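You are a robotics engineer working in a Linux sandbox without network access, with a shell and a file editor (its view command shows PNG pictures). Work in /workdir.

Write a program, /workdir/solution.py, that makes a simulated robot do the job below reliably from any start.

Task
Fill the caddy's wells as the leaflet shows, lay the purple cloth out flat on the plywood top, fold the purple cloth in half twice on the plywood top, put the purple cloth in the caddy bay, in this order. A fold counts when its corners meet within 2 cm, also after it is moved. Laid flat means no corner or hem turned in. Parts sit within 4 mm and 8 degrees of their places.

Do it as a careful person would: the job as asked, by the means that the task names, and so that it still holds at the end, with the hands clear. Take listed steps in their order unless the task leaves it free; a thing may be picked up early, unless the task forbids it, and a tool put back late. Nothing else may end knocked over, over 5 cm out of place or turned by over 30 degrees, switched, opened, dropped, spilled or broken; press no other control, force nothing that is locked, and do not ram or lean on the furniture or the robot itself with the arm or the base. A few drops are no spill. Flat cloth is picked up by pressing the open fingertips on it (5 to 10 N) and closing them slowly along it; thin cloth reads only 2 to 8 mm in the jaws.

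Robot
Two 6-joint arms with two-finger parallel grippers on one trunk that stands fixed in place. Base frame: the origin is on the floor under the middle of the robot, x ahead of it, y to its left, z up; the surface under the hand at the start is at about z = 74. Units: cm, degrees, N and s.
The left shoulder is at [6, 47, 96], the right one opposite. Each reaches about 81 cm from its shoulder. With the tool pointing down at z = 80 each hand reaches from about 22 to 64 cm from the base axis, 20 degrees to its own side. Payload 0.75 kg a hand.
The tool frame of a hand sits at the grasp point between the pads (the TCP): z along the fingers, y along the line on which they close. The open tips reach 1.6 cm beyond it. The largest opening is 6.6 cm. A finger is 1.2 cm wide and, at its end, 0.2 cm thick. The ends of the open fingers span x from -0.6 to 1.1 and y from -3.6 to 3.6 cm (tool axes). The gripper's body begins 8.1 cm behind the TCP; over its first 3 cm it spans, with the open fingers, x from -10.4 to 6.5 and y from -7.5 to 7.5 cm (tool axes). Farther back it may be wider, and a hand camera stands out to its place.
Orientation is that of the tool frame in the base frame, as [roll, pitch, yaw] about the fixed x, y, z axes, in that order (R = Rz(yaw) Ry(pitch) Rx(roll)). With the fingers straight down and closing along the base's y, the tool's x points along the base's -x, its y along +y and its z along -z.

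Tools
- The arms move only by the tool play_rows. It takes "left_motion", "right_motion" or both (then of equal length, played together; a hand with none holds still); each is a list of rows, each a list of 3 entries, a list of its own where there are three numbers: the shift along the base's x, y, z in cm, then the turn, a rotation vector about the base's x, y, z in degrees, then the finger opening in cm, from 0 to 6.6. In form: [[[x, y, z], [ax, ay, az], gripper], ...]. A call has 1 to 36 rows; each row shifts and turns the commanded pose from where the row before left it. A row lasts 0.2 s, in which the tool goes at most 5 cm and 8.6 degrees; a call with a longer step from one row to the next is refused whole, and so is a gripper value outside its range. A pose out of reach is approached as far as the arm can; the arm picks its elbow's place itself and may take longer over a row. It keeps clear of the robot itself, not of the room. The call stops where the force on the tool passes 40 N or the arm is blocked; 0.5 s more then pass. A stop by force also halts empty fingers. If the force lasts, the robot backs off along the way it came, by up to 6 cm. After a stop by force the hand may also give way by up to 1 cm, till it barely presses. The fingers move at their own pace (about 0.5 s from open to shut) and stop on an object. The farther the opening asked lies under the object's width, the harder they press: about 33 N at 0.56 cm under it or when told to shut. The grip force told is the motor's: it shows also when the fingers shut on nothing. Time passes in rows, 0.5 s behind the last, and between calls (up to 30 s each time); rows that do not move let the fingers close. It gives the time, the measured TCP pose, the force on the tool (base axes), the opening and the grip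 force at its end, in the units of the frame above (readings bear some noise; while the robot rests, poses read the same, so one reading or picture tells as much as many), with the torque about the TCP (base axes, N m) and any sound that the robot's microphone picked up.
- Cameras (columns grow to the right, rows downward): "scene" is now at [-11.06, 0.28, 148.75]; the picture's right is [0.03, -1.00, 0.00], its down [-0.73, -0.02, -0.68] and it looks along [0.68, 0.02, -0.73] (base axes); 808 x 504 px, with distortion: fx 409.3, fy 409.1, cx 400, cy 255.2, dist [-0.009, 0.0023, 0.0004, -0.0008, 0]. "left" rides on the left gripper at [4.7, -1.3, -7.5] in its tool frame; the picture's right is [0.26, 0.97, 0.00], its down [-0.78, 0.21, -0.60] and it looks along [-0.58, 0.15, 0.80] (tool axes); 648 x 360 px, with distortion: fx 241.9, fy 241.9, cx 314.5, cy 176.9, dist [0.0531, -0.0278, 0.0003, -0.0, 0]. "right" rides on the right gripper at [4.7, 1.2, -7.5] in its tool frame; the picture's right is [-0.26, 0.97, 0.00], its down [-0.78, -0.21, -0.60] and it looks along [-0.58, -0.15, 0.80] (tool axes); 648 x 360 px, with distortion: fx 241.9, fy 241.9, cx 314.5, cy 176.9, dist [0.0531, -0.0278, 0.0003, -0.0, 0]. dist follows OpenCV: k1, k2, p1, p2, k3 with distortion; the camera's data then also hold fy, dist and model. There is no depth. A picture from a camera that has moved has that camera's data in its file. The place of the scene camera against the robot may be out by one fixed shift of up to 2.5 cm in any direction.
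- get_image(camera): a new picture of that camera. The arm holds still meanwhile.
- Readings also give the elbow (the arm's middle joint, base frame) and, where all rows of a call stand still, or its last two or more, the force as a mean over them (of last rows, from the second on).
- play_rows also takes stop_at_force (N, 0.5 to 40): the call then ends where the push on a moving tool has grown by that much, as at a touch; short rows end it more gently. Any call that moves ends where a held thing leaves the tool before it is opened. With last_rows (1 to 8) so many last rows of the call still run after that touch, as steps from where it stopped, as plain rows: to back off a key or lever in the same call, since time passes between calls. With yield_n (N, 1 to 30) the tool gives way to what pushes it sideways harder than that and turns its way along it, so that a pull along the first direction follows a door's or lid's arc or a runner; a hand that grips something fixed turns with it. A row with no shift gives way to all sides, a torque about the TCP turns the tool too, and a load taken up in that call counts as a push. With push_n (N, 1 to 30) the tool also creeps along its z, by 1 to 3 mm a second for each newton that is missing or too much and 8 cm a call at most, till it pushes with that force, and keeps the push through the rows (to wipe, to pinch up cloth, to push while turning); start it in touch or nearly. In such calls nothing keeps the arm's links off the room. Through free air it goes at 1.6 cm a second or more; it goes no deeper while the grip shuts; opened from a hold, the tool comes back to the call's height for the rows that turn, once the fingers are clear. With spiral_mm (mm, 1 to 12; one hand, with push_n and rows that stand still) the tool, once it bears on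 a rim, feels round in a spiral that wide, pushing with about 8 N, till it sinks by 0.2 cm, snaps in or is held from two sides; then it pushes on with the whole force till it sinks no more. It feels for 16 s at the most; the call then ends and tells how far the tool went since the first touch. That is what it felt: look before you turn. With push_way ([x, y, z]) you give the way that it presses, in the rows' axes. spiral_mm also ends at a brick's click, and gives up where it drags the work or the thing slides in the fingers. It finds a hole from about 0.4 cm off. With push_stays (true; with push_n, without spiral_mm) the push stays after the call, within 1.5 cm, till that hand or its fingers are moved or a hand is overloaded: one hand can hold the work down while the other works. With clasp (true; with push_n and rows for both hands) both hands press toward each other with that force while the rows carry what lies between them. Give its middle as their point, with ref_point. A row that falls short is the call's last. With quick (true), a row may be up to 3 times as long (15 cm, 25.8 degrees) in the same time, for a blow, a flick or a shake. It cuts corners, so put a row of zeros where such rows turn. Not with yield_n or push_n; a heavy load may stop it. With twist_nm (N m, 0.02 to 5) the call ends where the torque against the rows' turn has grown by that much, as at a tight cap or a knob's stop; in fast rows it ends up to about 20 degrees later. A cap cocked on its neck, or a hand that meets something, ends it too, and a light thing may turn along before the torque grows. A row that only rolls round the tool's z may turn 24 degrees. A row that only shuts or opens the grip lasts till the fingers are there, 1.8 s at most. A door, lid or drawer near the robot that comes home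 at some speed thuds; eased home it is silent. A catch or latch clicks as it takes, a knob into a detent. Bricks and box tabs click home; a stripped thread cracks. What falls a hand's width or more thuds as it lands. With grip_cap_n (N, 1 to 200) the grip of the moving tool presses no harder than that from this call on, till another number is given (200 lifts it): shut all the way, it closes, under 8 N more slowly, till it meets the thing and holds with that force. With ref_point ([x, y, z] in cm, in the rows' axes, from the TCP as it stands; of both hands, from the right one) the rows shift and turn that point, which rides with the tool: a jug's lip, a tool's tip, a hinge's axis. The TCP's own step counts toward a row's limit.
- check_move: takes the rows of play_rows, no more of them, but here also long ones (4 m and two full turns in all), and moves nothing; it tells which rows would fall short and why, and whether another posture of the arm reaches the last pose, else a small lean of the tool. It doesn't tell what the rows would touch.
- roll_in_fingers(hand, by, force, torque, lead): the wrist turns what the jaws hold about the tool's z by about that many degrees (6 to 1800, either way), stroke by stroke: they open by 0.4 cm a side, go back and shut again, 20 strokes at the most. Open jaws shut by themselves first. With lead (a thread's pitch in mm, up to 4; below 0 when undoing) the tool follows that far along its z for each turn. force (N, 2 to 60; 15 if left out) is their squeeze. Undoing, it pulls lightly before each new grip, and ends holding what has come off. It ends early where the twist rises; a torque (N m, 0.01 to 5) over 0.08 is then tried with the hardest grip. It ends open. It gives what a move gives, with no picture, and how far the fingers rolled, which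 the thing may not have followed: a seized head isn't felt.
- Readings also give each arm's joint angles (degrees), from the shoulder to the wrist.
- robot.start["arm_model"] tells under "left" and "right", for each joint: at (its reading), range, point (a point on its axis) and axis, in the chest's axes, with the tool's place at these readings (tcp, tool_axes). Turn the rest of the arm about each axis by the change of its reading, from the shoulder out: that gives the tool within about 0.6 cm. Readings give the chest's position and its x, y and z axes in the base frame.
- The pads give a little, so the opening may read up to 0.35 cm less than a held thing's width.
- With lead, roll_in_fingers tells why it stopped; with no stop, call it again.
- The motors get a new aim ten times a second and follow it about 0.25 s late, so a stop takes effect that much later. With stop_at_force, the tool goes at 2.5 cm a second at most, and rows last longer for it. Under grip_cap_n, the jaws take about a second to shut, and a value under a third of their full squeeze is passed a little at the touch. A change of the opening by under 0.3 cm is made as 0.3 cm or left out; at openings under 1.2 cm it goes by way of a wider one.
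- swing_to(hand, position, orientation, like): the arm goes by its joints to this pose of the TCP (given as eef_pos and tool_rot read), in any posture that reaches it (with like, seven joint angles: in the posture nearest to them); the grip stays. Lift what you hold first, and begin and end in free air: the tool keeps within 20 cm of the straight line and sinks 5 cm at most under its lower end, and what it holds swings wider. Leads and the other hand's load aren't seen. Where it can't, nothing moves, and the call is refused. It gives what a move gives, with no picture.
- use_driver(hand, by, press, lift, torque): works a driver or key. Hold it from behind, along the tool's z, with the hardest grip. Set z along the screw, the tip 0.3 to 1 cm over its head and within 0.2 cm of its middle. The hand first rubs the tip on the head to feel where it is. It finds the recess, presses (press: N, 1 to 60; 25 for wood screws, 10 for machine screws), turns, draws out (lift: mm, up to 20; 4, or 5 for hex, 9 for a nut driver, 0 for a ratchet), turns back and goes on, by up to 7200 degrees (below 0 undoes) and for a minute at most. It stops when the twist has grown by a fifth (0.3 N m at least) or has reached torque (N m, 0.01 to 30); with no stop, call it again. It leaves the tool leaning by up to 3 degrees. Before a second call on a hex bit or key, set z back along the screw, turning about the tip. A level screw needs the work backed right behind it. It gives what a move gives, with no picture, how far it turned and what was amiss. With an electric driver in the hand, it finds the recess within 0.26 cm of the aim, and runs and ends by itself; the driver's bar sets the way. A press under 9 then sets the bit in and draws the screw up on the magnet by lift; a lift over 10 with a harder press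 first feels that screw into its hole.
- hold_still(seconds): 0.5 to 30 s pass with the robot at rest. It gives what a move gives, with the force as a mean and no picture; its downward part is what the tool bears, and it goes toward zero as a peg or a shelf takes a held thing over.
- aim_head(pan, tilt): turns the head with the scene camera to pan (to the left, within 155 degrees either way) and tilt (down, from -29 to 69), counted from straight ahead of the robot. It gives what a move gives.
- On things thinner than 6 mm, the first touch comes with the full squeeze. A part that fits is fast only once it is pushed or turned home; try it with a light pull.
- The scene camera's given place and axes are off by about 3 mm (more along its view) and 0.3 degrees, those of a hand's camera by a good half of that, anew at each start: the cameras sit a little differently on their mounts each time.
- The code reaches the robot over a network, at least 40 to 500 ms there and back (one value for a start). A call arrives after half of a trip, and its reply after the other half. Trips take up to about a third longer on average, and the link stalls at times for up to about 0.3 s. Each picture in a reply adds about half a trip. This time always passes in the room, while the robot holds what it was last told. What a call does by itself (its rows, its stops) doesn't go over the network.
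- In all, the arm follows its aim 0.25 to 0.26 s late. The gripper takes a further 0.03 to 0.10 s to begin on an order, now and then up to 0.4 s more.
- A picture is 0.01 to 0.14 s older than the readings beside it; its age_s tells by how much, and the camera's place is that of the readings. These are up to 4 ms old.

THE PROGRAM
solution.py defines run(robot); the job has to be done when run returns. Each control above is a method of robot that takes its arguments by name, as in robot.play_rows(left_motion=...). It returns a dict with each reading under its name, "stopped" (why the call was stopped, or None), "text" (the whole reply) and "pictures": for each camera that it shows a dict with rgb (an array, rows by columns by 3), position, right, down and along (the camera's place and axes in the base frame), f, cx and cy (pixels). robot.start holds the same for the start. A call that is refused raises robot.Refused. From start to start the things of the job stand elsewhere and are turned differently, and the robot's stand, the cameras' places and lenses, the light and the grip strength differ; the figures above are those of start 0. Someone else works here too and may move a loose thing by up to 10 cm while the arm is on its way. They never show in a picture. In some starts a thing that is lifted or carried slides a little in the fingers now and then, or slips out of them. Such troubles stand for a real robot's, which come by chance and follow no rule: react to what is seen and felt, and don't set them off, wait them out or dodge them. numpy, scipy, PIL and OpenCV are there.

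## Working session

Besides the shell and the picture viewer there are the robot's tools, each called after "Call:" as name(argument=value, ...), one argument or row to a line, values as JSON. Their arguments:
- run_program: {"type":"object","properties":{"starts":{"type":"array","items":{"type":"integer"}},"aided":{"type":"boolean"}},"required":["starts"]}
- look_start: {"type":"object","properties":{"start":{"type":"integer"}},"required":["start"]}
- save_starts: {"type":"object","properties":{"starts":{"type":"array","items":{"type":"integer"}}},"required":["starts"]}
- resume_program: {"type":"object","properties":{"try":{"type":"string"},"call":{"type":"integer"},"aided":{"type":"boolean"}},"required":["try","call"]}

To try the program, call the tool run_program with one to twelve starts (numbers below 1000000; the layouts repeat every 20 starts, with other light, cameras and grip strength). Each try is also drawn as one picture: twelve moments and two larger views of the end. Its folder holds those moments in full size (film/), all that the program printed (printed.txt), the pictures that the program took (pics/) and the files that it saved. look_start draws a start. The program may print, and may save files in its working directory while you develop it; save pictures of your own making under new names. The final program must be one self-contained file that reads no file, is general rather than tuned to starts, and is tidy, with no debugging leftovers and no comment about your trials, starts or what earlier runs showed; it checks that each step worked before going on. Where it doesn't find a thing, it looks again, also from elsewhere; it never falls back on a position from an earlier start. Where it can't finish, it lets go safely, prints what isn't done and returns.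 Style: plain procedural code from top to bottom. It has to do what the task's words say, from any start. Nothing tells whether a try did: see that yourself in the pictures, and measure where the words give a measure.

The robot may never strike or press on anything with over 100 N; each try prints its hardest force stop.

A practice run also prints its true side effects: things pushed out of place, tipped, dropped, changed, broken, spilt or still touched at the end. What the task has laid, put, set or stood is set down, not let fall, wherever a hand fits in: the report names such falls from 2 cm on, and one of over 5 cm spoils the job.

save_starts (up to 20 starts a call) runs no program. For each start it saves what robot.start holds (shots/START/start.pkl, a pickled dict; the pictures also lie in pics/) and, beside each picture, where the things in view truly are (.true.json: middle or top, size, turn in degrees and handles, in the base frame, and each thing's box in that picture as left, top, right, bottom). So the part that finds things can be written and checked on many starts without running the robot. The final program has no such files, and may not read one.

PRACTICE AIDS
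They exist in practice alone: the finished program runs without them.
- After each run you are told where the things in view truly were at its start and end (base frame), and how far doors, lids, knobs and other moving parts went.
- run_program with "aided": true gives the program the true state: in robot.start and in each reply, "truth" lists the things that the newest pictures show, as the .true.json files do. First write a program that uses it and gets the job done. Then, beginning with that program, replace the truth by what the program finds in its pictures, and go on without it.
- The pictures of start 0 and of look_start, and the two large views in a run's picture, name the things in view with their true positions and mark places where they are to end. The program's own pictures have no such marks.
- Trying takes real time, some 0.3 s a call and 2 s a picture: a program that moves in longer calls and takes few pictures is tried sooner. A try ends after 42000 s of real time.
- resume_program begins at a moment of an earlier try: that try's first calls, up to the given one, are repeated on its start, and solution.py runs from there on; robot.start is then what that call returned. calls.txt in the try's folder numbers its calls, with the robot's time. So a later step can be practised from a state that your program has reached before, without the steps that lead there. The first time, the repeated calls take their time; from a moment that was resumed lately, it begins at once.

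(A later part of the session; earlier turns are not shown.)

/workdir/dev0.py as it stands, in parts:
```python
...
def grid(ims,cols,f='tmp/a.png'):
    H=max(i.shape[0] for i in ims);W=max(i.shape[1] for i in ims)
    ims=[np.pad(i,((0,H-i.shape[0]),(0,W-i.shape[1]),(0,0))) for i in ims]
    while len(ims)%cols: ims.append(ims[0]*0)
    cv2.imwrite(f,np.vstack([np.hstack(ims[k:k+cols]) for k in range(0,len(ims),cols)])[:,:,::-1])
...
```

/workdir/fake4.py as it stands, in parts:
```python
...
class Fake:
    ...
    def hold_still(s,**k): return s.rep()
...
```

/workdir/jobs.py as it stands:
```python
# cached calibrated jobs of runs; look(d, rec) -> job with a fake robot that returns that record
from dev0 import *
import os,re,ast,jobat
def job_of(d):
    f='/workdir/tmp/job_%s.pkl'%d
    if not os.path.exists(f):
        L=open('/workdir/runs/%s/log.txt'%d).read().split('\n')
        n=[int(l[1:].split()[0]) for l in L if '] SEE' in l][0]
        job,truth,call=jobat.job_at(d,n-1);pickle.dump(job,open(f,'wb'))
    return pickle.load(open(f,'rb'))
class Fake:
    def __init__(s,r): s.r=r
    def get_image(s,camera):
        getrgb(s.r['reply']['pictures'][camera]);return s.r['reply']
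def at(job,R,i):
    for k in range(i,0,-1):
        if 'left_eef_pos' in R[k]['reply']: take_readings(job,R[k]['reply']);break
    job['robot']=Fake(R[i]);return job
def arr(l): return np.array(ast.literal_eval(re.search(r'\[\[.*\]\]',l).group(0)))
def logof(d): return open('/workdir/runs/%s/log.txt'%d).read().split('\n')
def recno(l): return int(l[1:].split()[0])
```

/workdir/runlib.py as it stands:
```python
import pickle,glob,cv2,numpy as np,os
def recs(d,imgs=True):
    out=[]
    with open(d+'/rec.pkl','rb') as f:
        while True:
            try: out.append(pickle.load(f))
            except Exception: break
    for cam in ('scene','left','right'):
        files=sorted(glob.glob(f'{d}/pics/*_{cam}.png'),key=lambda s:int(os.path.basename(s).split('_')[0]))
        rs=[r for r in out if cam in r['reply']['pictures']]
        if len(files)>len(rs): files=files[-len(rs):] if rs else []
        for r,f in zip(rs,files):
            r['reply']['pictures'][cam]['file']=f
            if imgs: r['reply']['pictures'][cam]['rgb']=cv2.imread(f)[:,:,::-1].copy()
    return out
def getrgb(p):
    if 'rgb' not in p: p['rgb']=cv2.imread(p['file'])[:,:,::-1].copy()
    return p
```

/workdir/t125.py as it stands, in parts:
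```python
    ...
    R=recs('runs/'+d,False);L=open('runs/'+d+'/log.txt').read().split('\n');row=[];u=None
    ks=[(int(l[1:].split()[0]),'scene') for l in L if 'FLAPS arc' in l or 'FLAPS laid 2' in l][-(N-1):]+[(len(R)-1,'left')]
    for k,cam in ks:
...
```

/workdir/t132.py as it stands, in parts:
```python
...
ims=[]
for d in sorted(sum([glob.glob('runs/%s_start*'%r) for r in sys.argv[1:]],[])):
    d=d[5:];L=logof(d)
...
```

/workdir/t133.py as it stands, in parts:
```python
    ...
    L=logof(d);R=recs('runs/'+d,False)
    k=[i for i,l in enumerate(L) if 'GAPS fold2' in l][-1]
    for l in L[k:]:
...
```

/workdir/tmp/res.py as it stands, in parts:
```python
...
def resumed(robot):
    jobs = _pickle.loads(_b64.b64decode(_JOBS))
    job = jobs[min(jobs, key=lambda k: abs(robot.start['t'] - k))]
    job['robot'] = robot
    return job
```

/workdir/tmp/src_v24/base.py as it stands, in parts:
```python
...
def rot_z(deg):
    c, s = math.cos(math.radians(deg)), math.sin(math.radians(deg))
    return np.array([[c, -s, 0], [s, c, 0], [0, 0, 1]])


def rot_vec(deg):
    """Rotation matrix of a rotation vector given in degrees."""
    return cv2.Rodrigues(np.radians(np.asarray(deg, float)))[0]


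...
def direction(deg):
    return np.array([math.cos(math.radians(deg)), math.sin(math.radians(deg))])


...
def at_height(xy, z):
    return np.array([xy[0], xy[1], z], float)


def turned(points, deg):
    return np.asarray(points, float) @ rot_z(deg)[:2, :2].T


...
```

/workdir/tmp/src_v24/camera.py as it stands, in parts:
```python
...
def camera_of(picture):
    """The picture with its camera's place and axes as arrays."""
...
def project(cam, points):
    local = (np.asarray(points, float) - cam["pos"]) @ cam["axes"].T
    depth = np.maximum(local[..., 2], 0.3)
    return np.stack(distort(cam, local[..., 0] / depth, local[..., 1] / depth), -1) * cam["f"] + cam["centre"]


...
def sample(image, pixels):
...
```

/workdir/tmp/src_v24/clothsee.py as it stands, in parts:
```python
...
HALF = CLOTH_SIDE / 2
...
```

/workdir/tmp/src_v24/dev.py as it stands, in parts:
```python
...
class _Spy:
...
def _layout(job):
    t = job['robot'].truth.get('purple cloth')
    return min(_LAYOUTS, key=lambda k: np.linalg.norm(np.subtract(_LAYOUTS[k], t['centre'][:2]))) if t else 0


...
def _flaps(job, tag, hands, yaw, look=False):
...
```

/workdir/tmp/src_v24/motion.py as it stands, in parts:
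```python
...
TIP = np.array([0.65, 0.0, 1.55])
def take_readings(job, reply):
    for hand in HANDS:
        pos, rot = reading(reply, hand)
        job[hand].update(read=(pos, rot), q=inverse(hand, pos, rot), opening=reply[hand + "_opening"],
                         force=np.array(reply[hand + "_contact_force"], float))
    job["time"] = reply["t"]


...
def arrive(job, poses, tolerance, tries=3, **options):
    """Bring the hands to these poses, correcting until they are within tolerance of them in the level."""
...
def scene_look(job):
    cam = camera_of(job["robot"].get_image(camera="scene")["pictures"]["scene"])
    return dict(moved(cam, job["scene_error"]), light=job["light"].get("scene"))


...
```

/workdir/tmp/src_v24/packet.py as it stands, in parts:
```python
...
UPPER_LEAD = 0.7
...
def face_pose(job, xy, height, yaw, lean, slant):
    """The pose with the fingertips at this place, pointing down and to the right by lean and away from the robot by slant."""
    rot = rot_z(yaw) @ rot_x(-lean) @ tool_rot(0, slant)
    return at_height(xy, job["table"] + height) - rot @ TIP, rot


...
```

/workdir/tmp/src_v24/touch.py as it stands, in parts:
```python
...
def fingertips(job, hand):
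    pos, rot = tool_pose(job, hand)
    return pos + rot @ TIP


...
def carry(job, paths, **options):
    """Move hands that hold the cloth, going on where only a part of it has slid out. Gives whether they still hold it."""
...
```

View /workdir/tmp/a.png

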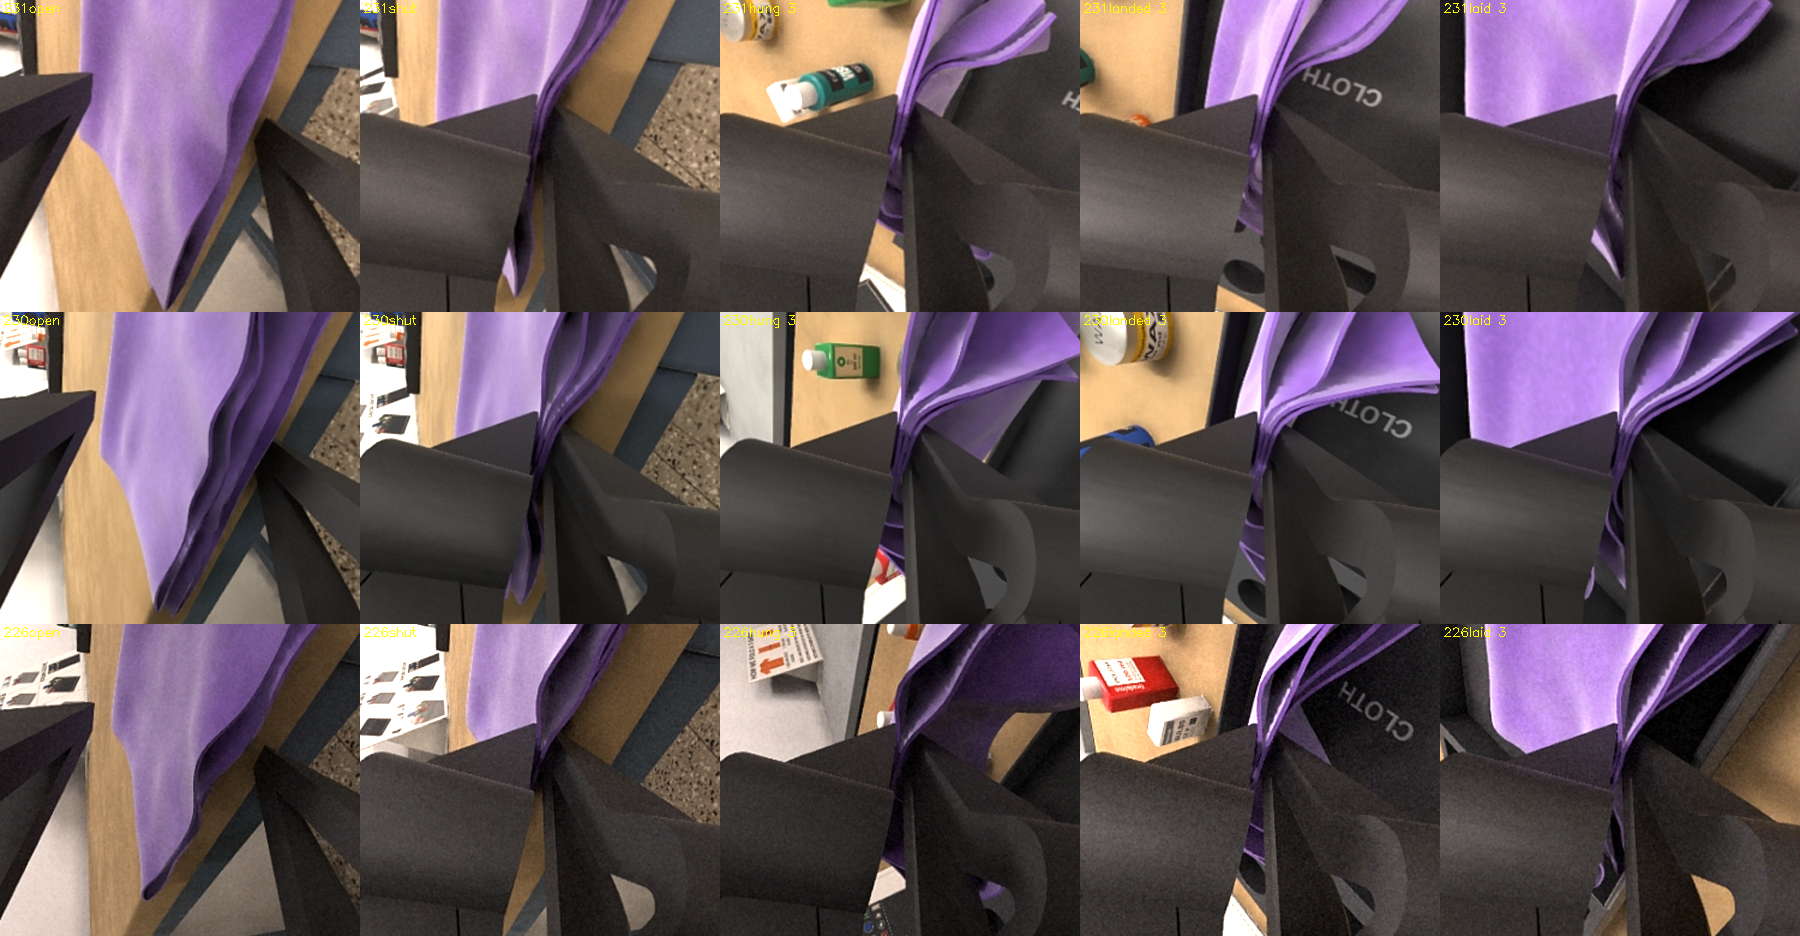

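```bash
cd /workdir && cat > t134.py <<'E'
# pictures at 'laid 2'
from jobs import *
import glob
ims=[]
for d in sorted(sum([glob.glob('runs/%s_start*'%r) for r in sys.argv[2:]],[])):
    d=d[5:];L=logof(d);R=recs('runs/'+d,False)
    ls=[l for l in L if 'FLAPS laid 2' in l]
    if not ls: continue
    i=recno(ls[-1]);cam=sys.argv[1]
    while cam not in R[i]['reply']['pictures']: i-=1
    p=R[i]['reply']['pictures'][cam];getrgb(p);im=p['rgb']
    if cam=='scene':
        t=[t for t in R[i]['reply']['truth'] if t['name']=='purple cloth'][0];u=project(camera_of(p),np.array([t['centre']]))[0].astype(int)
        im=cv2.resize(im[max(u[1]-40,0):u[1]+35,max(u[0]-50,0):u[0]+60],(440,300),interpolation=cv2.INTER_CUBIC)
    else: im=cv2.resize(im,(486,270))
    im=np.clip(im*(190/np.percentile(im.mean(2),90)),0,255).astype(np.uint8);cv2.putText(im,d[-3:],(3,12),0,.5,(255,255,0),1);ims.append(im)
grid(ims,4)
E
python3 t134.py left 066; cp tmp/a.png tmp/b.png; python3 t134.py scene 066
```

```text
(no output)
```

View /workdir/tmp/b.png

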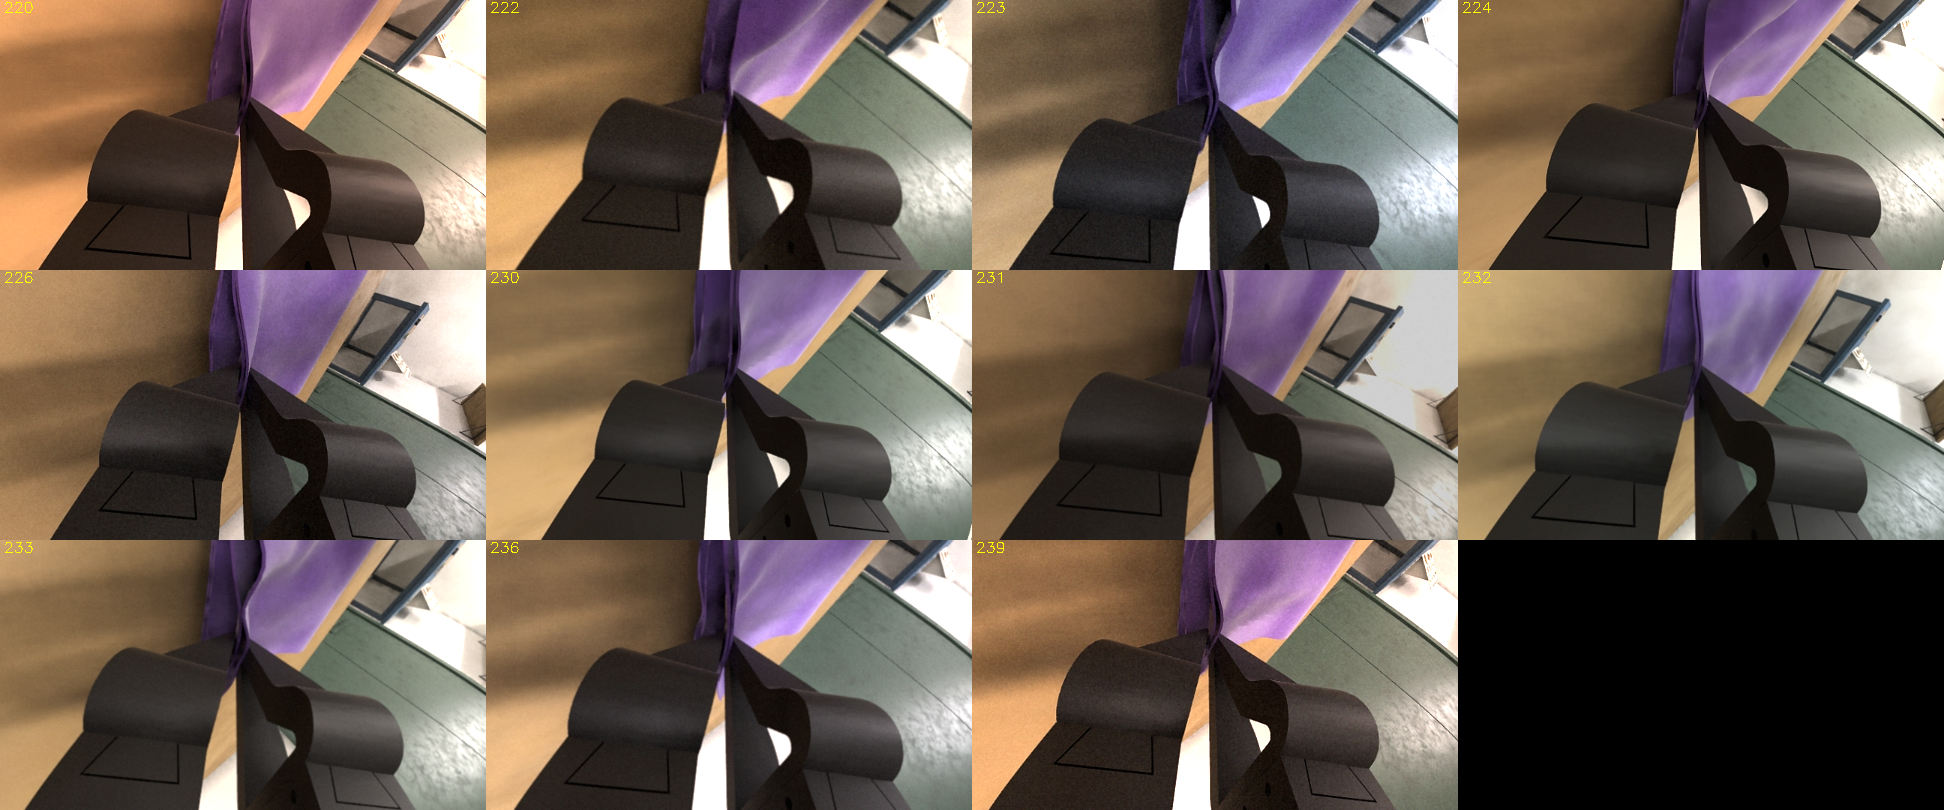

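View /workdir/tmp/a.png

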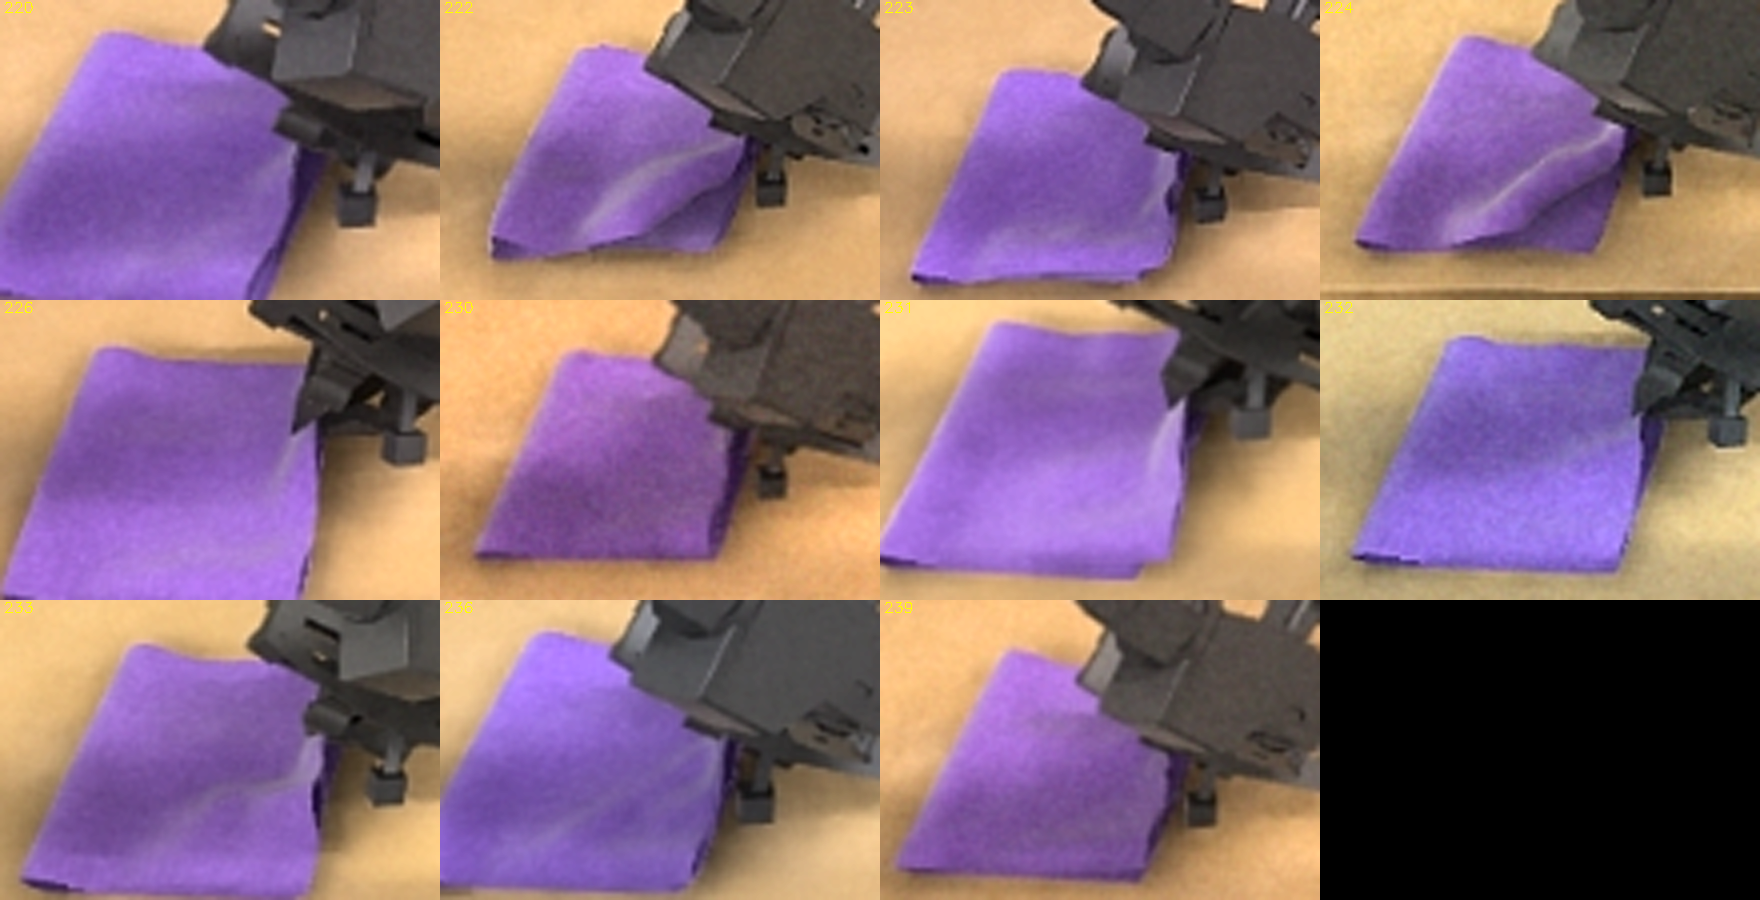

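```bash
cd /workdir && cat jobat.py; cat mk.sh; grep -n "FLAPS shut\|FLAPS laid 2" runs/066_start224/log.txt | cut -c1-60; sed -n 236,244p runs/066_start224/calls.txt | cut -c1-150; time python3 jobat.py 066_start224:241
```

```text
# jobat.py run:recindex ... -> tmp/res.py with the job as it was after that record; prints the call number to resume from
import sys,os,pickle,base64,numpy as np,traceback
from runlib import *
class Stop(BaseException): pass
def job_at(d,n):
    R=recs('/workdir/runs/'+d,False);G={}
    exec(compile(open('/workdir/runs/%s/solution.py'%d).read(),'s.py','exec'),G)
    def give(r):
        for p in r['reply']['pictures'].values():
            if 'file' in p: getrgb(p)
        return r['reply']
    class Rb:
        class Refused(Exception): pass
        k=0
        def __getattr__(s,name):
            def call(**a):
                s.k+=1
                if s.k>n: raise Stop()
                assert R[s.k]['name']==name,(s.k,name,R[s.k]['name'])
                return give(R[s.k])
            return call
    rb=Rb();rb.start=give(R[0]);here=os.getcwd();os.chdir('/tmp')
    if os.path.exists('log.txt'): os.remove('log.txt')
    found={}
    def tracer(frame,event,arg):
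        if event=='return' and frame.f_code.co_name in('new_job','resumed'): found['job']=arg
    sys.setprofile(tracer)
    try: G['run'](rb)
    except Stop: pass
    finally: sys.setprofile(None);os.chdir(here)
    job=found['job'];truth=job.pop('robot').truth
    calls=len(open('/workdir/runs/%s/calls.txt'%d).read().strip().split('\n'))
    return job,truth,calls-(len(R)-1)+n
if __name__=='__main__':
    out={}
    for a in sys.argv[1:]:
        d,n=a.split(':');job,truth,call=job_at(d,int(n))
        out[job['time']]=job;print(d,'resume at call',call,job['time'],truth['purple cloth']['own_corners'])
    open('tmp/res.py','w').write('''
import base64 as _b64
_JOBS = %r


def resumed(robot):
    jobs = _pickle.loads(_b64.b64decode(_JOBS))
    job = jobs[min(jobs, key=lambda k: abs(robot.start['t'] - k))]
    job['robot'] = robot
    return job
'''%base64.b64encode(pickle.dumps(out)).decode())
#!/bin/sh
# mk.sh exp.py : dev build
cd /workdir
cat $(for m in $(cat src/ORDER); do echo src/$m.py; done) src/dev.py "$@" > solution.py && python3 -m py_compile solution.py && wc -l solution.py
212:[241 475 676] FLAPS shut left tip [39.0, 70.1, 74.7] hol
220:[250 489 711] FLAPS laid 2 left tip [38.2, 42.9, 75.7] h
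248:[291 567 881] FLAPS shut left tip [35.3, 70.0, 74.7] hol
236 473.1 s play_rows
237 473.2 s get_image
238 473.3 s get_image
239 475.4 s play_rows
240 475.5 s get_image
241 475.6 s get_image
242 477.2 s play_rows
243 479.4 s play_rows
244 482.3 s play_rows
066_start224 resume at call 241 475.4 [[42.1, 72.0, 74.4], [41.6, 42.1, 74.1], [41.9, 42.0, 74.6], [42.0, 71.3, 74.5]]
real	0m12.547s
user	0m11.884s
sys	0m0.395s
```

```bash
cd /workdir && cat > t135.py <<'E'
# shading across the near right quarter at 'laid 2'
from jobs import *
import glob
ims=[]
for d in sorted(sum([glob.glob('runs/%s_start*'%r) for r in sys.argv[1:]],[])):
    d=d[5:];L=logof(d)
    ls=[i for i,l in enumerate(L) if 'FLAPS laid 2' in l]
    if not ls or not os.path.exists('tmp/job_%s.pkl'%d): continue
    R=recs('runs/'+d,False);job=job_of(d);k=ls[-1]
    box=[eval(l[l.index('box')+4:l.rindex(')')+1],{'array':np.array,'np':np}) for l in L[:k] if '] box (' in l][-1]
    i=recno(L[k])
    while 'scene' not in R[i]['reply']['pictures']: i-=1
    at(job,R,i);cam=scene_look(job);m,yaw,size=box
    corner=m-turned([size[0]/2,HALF],yaw)
    a,b=np.meshgrid(np.arange(2.5,9,.25),np.linspace(-1.2,1.2,7),indexing='ij')
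    P=corner+turned(np.c_[a.ravel(),b.ravel()],yaw+45)
    v=sample(cam['rgb'].astype(np.float32),project(cam,np.c_[P,np.full(len(P),74.8)])).mean(-1).reshape(a.shape).mean(1)
    v=np.log(v);top=[l for l in L[k:] if 'GAPS fold2' in l][0].split()[-1]
    print(d,top,'ptp %.2f  step %.2f'%(np.ptp(v),np.abs(v[6:]-v[:-6]).max()),' '.join('%3d'%x for x in 100*(v-v[-4:].mean())))
E
python3 t135.py 058 064 066
```

```text
058_start165 76.8 ptp 0.54  step 0.43 -25 -30 -34 -40 -45 -48 -50 -49 -45 -34 -20 -13 -10  -6  -3  -2  -2  -3  -4  -5  -5  -2   0   3   0  -5
058_start168 77.1 ptp 0.47  step 0.27 -12 -16 -20 -24 -28 -32 -37 -39 -40 -42 -40 -37 -32 -26 -18 -15 -15 -14 -13 -10  -7  -4  -3  -1   0   4
058_start169 75.9 ptp 0.09  step 0.06   3   4   3   3   2   2   2   0   0  -1  -2  -2  -3  -3  -4  -4  -4  -4  -3  -1  -1   0   0   0   0   0
058_start171 76.9 ptp 0.15  step 0.09   9   7   5   5   3   2   0  -1  -2  -3  -4  -5  -5  -4  -4  -3  -3  -2  -3  -3  -3  -2  -1   0   0   2
058_start172 76.7 ptp 0.31  step 0.24  -6  -9 -12 -15 -19 -21 -21 -19 -17 -14  -9  -3   0   3   6   8   9   9   8   6   4   3   2   0   0  -2
058_start174 76.1 ptp 0.27  step 0.15 -19 -12  -7  -7  -7  -8  -9  -9  -9  -8  -7  -6  -4   0   5   7   4   2   0  -1  -2  -1  -1   0   0   1
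058_start177 75.9 ptp 0.14  step 0.08  -1  -2  -3  -5  -5  -6  -6  -7  -9 -11 -11 -10  -9  -8  -7  -6  -7  -6  -5  -5  -4  -2  -1   0   0   2
058_start178 76.2 ptp 0.99  step 0.77 -83 -70 -49 -41 -30 -17  -6  -1   0   1   3   4   8  11  15  14  11  10   7   6   5   2   0  -1   0   1
058_start180 76.7 ptp 0.17  step 0.16 -10 -12 -12 -12 -13 -11  -7  -6  -4   0   2   3   3   2   1   0   0   1   0   0   0   0  -1  -1   0   2
058_start183 75.8 ptp 0.22  step 0.13  21  19  17  15  14  13  13  14  15  15  14  12   9   6   5   2   1   1   0   1   2   1   0   0   0   0
064_start200 76.5 ptp 0.55  step 0.41 -39 -31 -21 -13  -6  -1   1   3   5   5   6   8   9  10  11  13  13  14  15  13  10   6   4   0  -1  -3
064_start201 75.9 ptp 0.13  step 0.08  -6  -7  -8  -9  -9  -9 -10 -11 -11 -10 -10  -9  -8  -8  -9  -6  -5  -3  -1  -1  -1  -1  -1   0   1   1
064_start203 77.3 ptp 0.52  step 0.34  17  16  14  11  12  11   8   6   5   2  -2  -8 -14 -19 -25 -31 -33 -33 -29 -19  -9  -6  -3   0   1   3
064_start205 75.8 ptp 0.21  step 0.13  19  19  16  13  14  13  10   8   8   6   7   9   9  12  15  14  13  13  11   9   6   4   1   0   0   0
064_start207 75.9 ptp 0.04  step 0.03   0   0   0   0   0   1   1   1   1   1   0   0  -1   0   0   0  -1  -1  -1   0   0   0   1   0   0  -1
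064_start208 76.1 ptp 0.09  step 0.05   5   5   5   5   5   4   3   2   2   2   2   1   0  -2  -2  -1  -2  -3  -2  -1  -1  -1   0   0   0   0
064_start209 75.8 ptp 0.07  step 0.07  -4  -2  -1   0  -1  -2  -2  -2  -3  -3  -3  -3  -2  -1  -4  -5  -5  -6  -6  -5  -2  -1   0   0   0   0
064_start211 76.6 ptp 0.54  step 0.40 -32 -40 -40 -30 -20 -14  -8  -3   0   2   5   6   7   8  10  11  12  12  13  13  10   6   3   1  -1  -3
064_start214 76.6 ptp 0.60  step 0.30 -25 -28 -33 -37 -41 -45 -48 -50 -51 -52 -49 -41 -32 -28 -24 -21 -18 -15 -13 -11 -10  -9  -6  -3   2   7
064_start215 75.6 ptp 0.19  step 0.14 -15 -10  -8  -7  -5  -3  -1   0   1   0  -1  -2  -3  -2  -2  -2   0   1   3   4   2   0   0   0   0   0
064_start217 75.7 ptp 0.13  step 0.08  -5  -7  -7  -8  -8 -10 -11 -11 -12 -12 -12 -12 -11  -9  -7  -6  -5  -4  -3  -2  -1  -1   0   0   0   0
064_start218 77.2 ptp 0.42  step 0.33 -21 -26 -30 -31 -24 -17  -9  -4   0   1   1   1   1   0   0   0   2   4   6   8  10  10   7   1  -3  -5
066_start220 75.4 ptp 0.33  step 0.15  22  28  30  32  31  30  28  26  24  22  21  21  20  19  18  15  11   8   6   4   2   2   1   0   0   0
066_start222 76.7 ptp 0.65  step 0.46 -29 -35 -40 -45 -49 -55 -58 -61 -64 -55 -42 -33 -26 -21 -17 -15 -14 -13 -12 -10  -7  -4  -1   0   0   0
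066_start223 75.7 ptp 0.20  step 0.14  17  17  16  16  14  12   9   7   4   2   0  -1  -1  -2  -2   0   0   0   0   0   0   0   0   0   0   0
066_start224 76.4 ptp 0.76  step 0.46 -30 -34 -39 -43 -48 -52 -54 -59 -64 -58 -43 -35 -28 -23 -18 -14 -10  -6  -1   1   6  11   9   2  -5  -6
066_start226 75.8 ptp 0.16  step 0.10  13  12  12  12  11  10  10   9   9  10   8   9   9   8   8   8   8   7   7   6   5   3   2   1  -1  -3
066_start230 75.6 ptp 0.14  step 0.07  10  11  10  10  10   8   7   7   6   5   3   2   0   0   0   0   0   0  -1  -2  -1   0   0   0   0   0
066_start231 76.0 ptp 0.07  step 0.05   1   2   3   4   5   5   5   5   4   3   2   2   2   1   1   0   2   3   3   3   3   2   1   0   0  -1
066_start232 75.4 ptp 0.15  step 0.11  11  11  11  10  11  11  10  11  11  11  12  12  12  12  10   9   9   9   9   8   7   6   2   0   0  -2
066_start233 75.8 ptp 0.28  step 0.09  24  23  24  23  22  21  20  18  17  15  14  13  12  10   8   7   7   5   4   4   3   2   1   1   0  -2
066_start236 75.6 ptp 0.14  step 0.08   7   6   6   6   5   3   2   1   0   0  -1  -2  -3  -5  -6  -6  -6  -5  -3  -1   0   0   0   0   0   0
066_start239 76.6 ptp 0.08  step 0.07  -2  -2  -2  -1  -2  -1  -1  -1  -2  -2  -3  -3  -2  -2  -2  -2  -4  -6  -6  -6  -3  -1  -1   0   0   0
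```

```bash
cd /workdir && cp tmp/res.py tmp/resY.py && cat > exp_y0.py <<'E'


DEV_LIMIT = 3000
BASE = ((0.88, 0.17, 45), (0.66, 0.32, 5), (0.35, 0.38, -30), (-0.1, 0.38, -42), (-0.55, 0.32, -42), (-0.9, 0.22, -42))
STATES = {475: (13.25, -1.63, 20)}


def begin(robot):
    robot = _Spy(robot)
    job = resumed(robot)
    take_readings(job, robot.hold_still(seconds=0.5))
    reach, yaw, slant = STATES[int(robot.start["t"])]
    along = direction(yaw + 90)
    job["f2"] = (fingertips(job, "left")[:2] - reach * along, along, reach, yaw, slant)
    return job


def arc_pose(job, far, high, lean, side=0.0, roll=0.0, swing=0.0):
    line, along, reach, yaw, slant = job["f2"]
    pos, rot = face_pose(job, line + along * far * reach + direction(yaw) * side, high * reach, yaw, lean, slant)
    new = rot_z(swing) @ rot_vec(at_height(along, 0) * roll) @ rot
    return pos + rot @ TIP - new @ TIP, new


def tuck_score(job):
    line, along, reach, yaw, slant = job["f2"]
    cam = scene_look(job)
    corner = line - turned([9.6, HALF], yaw)
    a, b = np.meshgrid(np.arange(2.5, 9, .25), np.linspace(-1.2, 1.2, 7), indexing='ij')
    P = corner + turned(np.c_[a.ravel(), b.ravel()], yaw + 45)
    v = np.log(sample(cam['rgb'].astype(np.float32), project(cam, np.c_[P, np.full(len(P), 74.8)])).mean(-1).reshape(a.shape).mean(1))
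    return (v[6:] - v[:-6]).max()


def trial(job, name, stops, looks=True, step=2.2, whole=False):
    line, along, reach, yaw, slant = job["f2"]
    if whole:
        carry(job, {"left": [arc_pose(job, *s) for s in stops]}, step=step, turn=8.3)
    else:
        for k, stop in enumerate(stops):
            carry(job, {"left": [arc_pose(job, *stop)]}, step=step, rest=1)
            if looks: scene_look(job); _flaps(job, "arc %s %d" % (name, k), ["left"], yaw)
    arrive(job, {"left": face_pose(job, line - along * (reach + UPPER_LEAD), 1.5, yaw, -45, slant)}, 0.25, 2, step=1.5)
    score = tuck_score(job)
    _flaps(job, "arc %s end" % name, ["left"], yaw)
    print(name, "tuck %.2f" % score)


def back(job):
    carry(job, {"left": [arc_pose(job, *s) for s in ((-0.85, 0.4, -35), (-0.3, 0.7, -10), (0.4, 0.6, 20), (0.85, 0.25, 45))]}, step=2.8, rest=1)
    scene_look(job); _flaps(job, "arc back", ["left"], job["f2"][3])
E
cat > exp_y1.py <<'E'


def run(robot):
    job = begin(robot)
    trial(job, "base", BASE)
    back(job)
    trial(job, "again", BASE[1:])
    back(job)
    trial(job, "roll", [(f, h, l, 0, 25 * (f < 0.7)) for f, h, l in BASE[1:]])
    back(job)
    trial(job, "low", ((0.66, 0.27, 5), (0.35, 0.28, -35), (-0.1, 0.25, -48), (-0.55, 0.2, -48), (-0.9, 0.15, -48)))
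    back(job)
    trial(job, "side", [(f, h, l, s) for (f, h, l), s in zip(BASE[1:], (-1, -2.5, -3.5, -3.5, -2))])
E
./mk.sh tmp/resY.py exp_y0.py exp_y1.py
```

```text
3324 solution.py
```

Call:
resume_program(
  try="066_start224",
  call=241,
  aided=true,
)

```text
start 224: the program ran to its end; ended at 558 s after 71 calls; force stops 0; side effects: ck cloth is still touched; picture: runs/067_start224/film.png
truly, at the start (base frame, cm): wax tin middle [48.7, -23.3, 76.4], turned -123.0 degrees; pocket lube can middle [60.2, -28.7, 79.6], turned -139.0 degrees; tyre sealant bottle middle [34.4, -42.9, 78.6], turned -73.0 degrees; chrome polish bottle middle [41.8, -32.4, 78.9], turned 102.0 degrees; visor spray bottle middle [36.8, -23.8, 79.0], turned 19.0 degrees; touch-up paint bottle middle [60.8, -21.6, 77.4], turned 4.0 degrees; spare bulb case middle [42.4, -41.9, 76.9], turned 158.0 degrees; purple cloth middle [45.1, 33.6, 75.9], its own corners [[40.6, 33.2, 74.1], [46.2, 25.1, 74.1], [39.3, 28.9, 77.4], [52.1, 44.9, 74.1]], 22% lying open; plywood top top [61.0, 5.0, 74.0], turned -90.0 degrees; caddy bay top [39.6, -5.0, 74.4], turned -90.0 degrees; care kit caddy middle [46.0, -5.0, 75.5], turned -90.0 degrees
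truly, at the end (base frame, cm): wax tin middle [48.7, -23.3, 76.4], turned -123.0 degrees; pocket lube can middle [60.2, -28.7, 79.6], turned -139.0 degrees; tyre sealant bottle middle [34.4, -42.9, 78.6], turned -73.0 degrees; chrome polish bottle middle [41.8, -32.4, 78.9], turned 102.0 degrees; visor spray bottle middle [36.8, -23.8, 79.0], turned 19.0 degrees; touch-up paint bottle middle [60.8, -21.6, 77.4], turned 4.0 degrees; spare bulb case middle [42.4, -41.9, 76.9], turned 158.0 degrees; purple cloth middle [34.6, 48.0, 74.5], its own corners [[41.3, 41.7, 76.5], [42.3, 41.9, 74.1], [42.6, 41.8, 74.7], [41.8, 42.1, 75.8]], 26% lying open; plywood top top [61.0, 5.0, 74.0], turned -90.0 degrees; caddy bay top [39.6, -5.0, 74.4], turned -90.0 degrees
base tuck 0.54
again tuck 0.45
roll tuck 0.31
low tuck 0.11
side tuck 0.09
```

```bash
cd /workdir && cat > t136.py <<'E'
# scene crops of all 'arc' moments
import sys,cv2,numpy as np
from runlib import *
from dev0 import *
ims=[]
for d in sys.argv[1:]:
    R=recs('runs/'+d,False);L=open('runs/'+d+'/log.txt').read().split('\n');u=None
    for l in L:
        if 'FLAPS arc' not in l: continue
        k=int(l[1:].split()[0]);print(l[:170])
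        while 'scene' not in R[k]['reply']['pictures']: k-=1
        p=R[k]['reply']['pictures']['scene'];getrgb(p);im=p['rgb']
        t=[t for t in R[k]['reply']['truth'] if t['name']=='purple cloth'][0];c=camera_of(p)
        if u is None: u=project(c,np.array([t['centre']]))[0].astype(int)
        im=cv2.resize(im[max(u[1]-40,0):u[1]+30,max(u[0]-50,0):u[0]+60],(253,161),interpolation=cv2.INTER_CUBIC)
        im=np.clip(im*(190/np.percentile(im.mean(2),90)),0,255).astype(np.uint8);cv2.putText(im,' '.join(l.split()[5:7]),(3,12),0,.45,(255,255,0),1);ims.append(im)
grid(ims,7)
E
python3 t136.py 067_start224 | grep -E "end|back"
```

```text
[15 490 732] FLAPS arc base end left tip [38.2, 43.0, 75.7] hold 0.24 A[4.6, -1.4, 2.6] B[4.9, -0.7, 0.0] C[5.2, -0.8, 0.5] D[4.8, -1.2, 2.0] top 76.9
[17 495 749] FLAPS arc back left tip [38.9, 68.3, 77.3] hold 0.24 A[4.2, 2.3, 3.2] B[4.9, -26.0, 0.0] C[5.2, -26.1, 0.5] D[4.3, 1.4, 2.9] top 78.7
[29 507 792] FLAPS arc again end left tip [38.3, 43.0, 75.4] hold 0.24 A[4.5, -1.5, 2.4] B[4.8, -1.1, 0.0] C[5.1, -1.2, 0.4] D[4.8, -1.2, 1.9] top 76.7
[31 512 810] FLAPS arc back left tip [38.8, 68.3, 77.2] hold 0.24 A[4.1, 2.3, 3.0] B[5.0, -26.4, 0.0] C[5.3, -26.5, 0.5] D[4.3, 1.4, 2.7] top 78.6
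[43 524 850] FLAPS arc roll end left tip [38.3, 43.0, 75.5] hold 0.24 A[4.5, -1.3, 2.6] B[4.8, -1.1, 0.0] C[5.1, -1.2, 0.4] D[4.8, -1.3, 1.8] top 76.7
[45 529 864] FLAPS arc back left tip [38.9, 68.2, 77.2] hold 0.24 A[4.0, 2.5, 3.0] B[4.9, -26.2, 0.0] C[5.2, -26.3, 0.6] D[4.3, 1.4, 2.6] top 78.6
[57 541 906] FLAPS arc low end left tip [38.3, 42.8, 75.5] hold 0.24 A[4.5, -1.6, 2.4] B[4.8, -1.3, 0.0] C[5.1, -1.4, 0.5] D[4.9, -1.2, 1.7] top 76.7
[59 546 922] FLAPS arc back left tip [38.7, 68.4, 77.3] hold 0.24 A[4.3, 2.1, 3.4] B[5.1, -26.9, 0.0] C[5.4, -27.0, 0.6] D[4.5, 1.3, 3.1] top 78.7
[71 558 962] FLAPS arc side end left tip [38.2, 43.1, 75.5] hold 0.24 A[4.5, -1.3, 2.4] B[5.5, -1.1, 0.0] C[5.8, -1.2, 0.6] D[5.0, -0.9, 1.7] top 76.7
```

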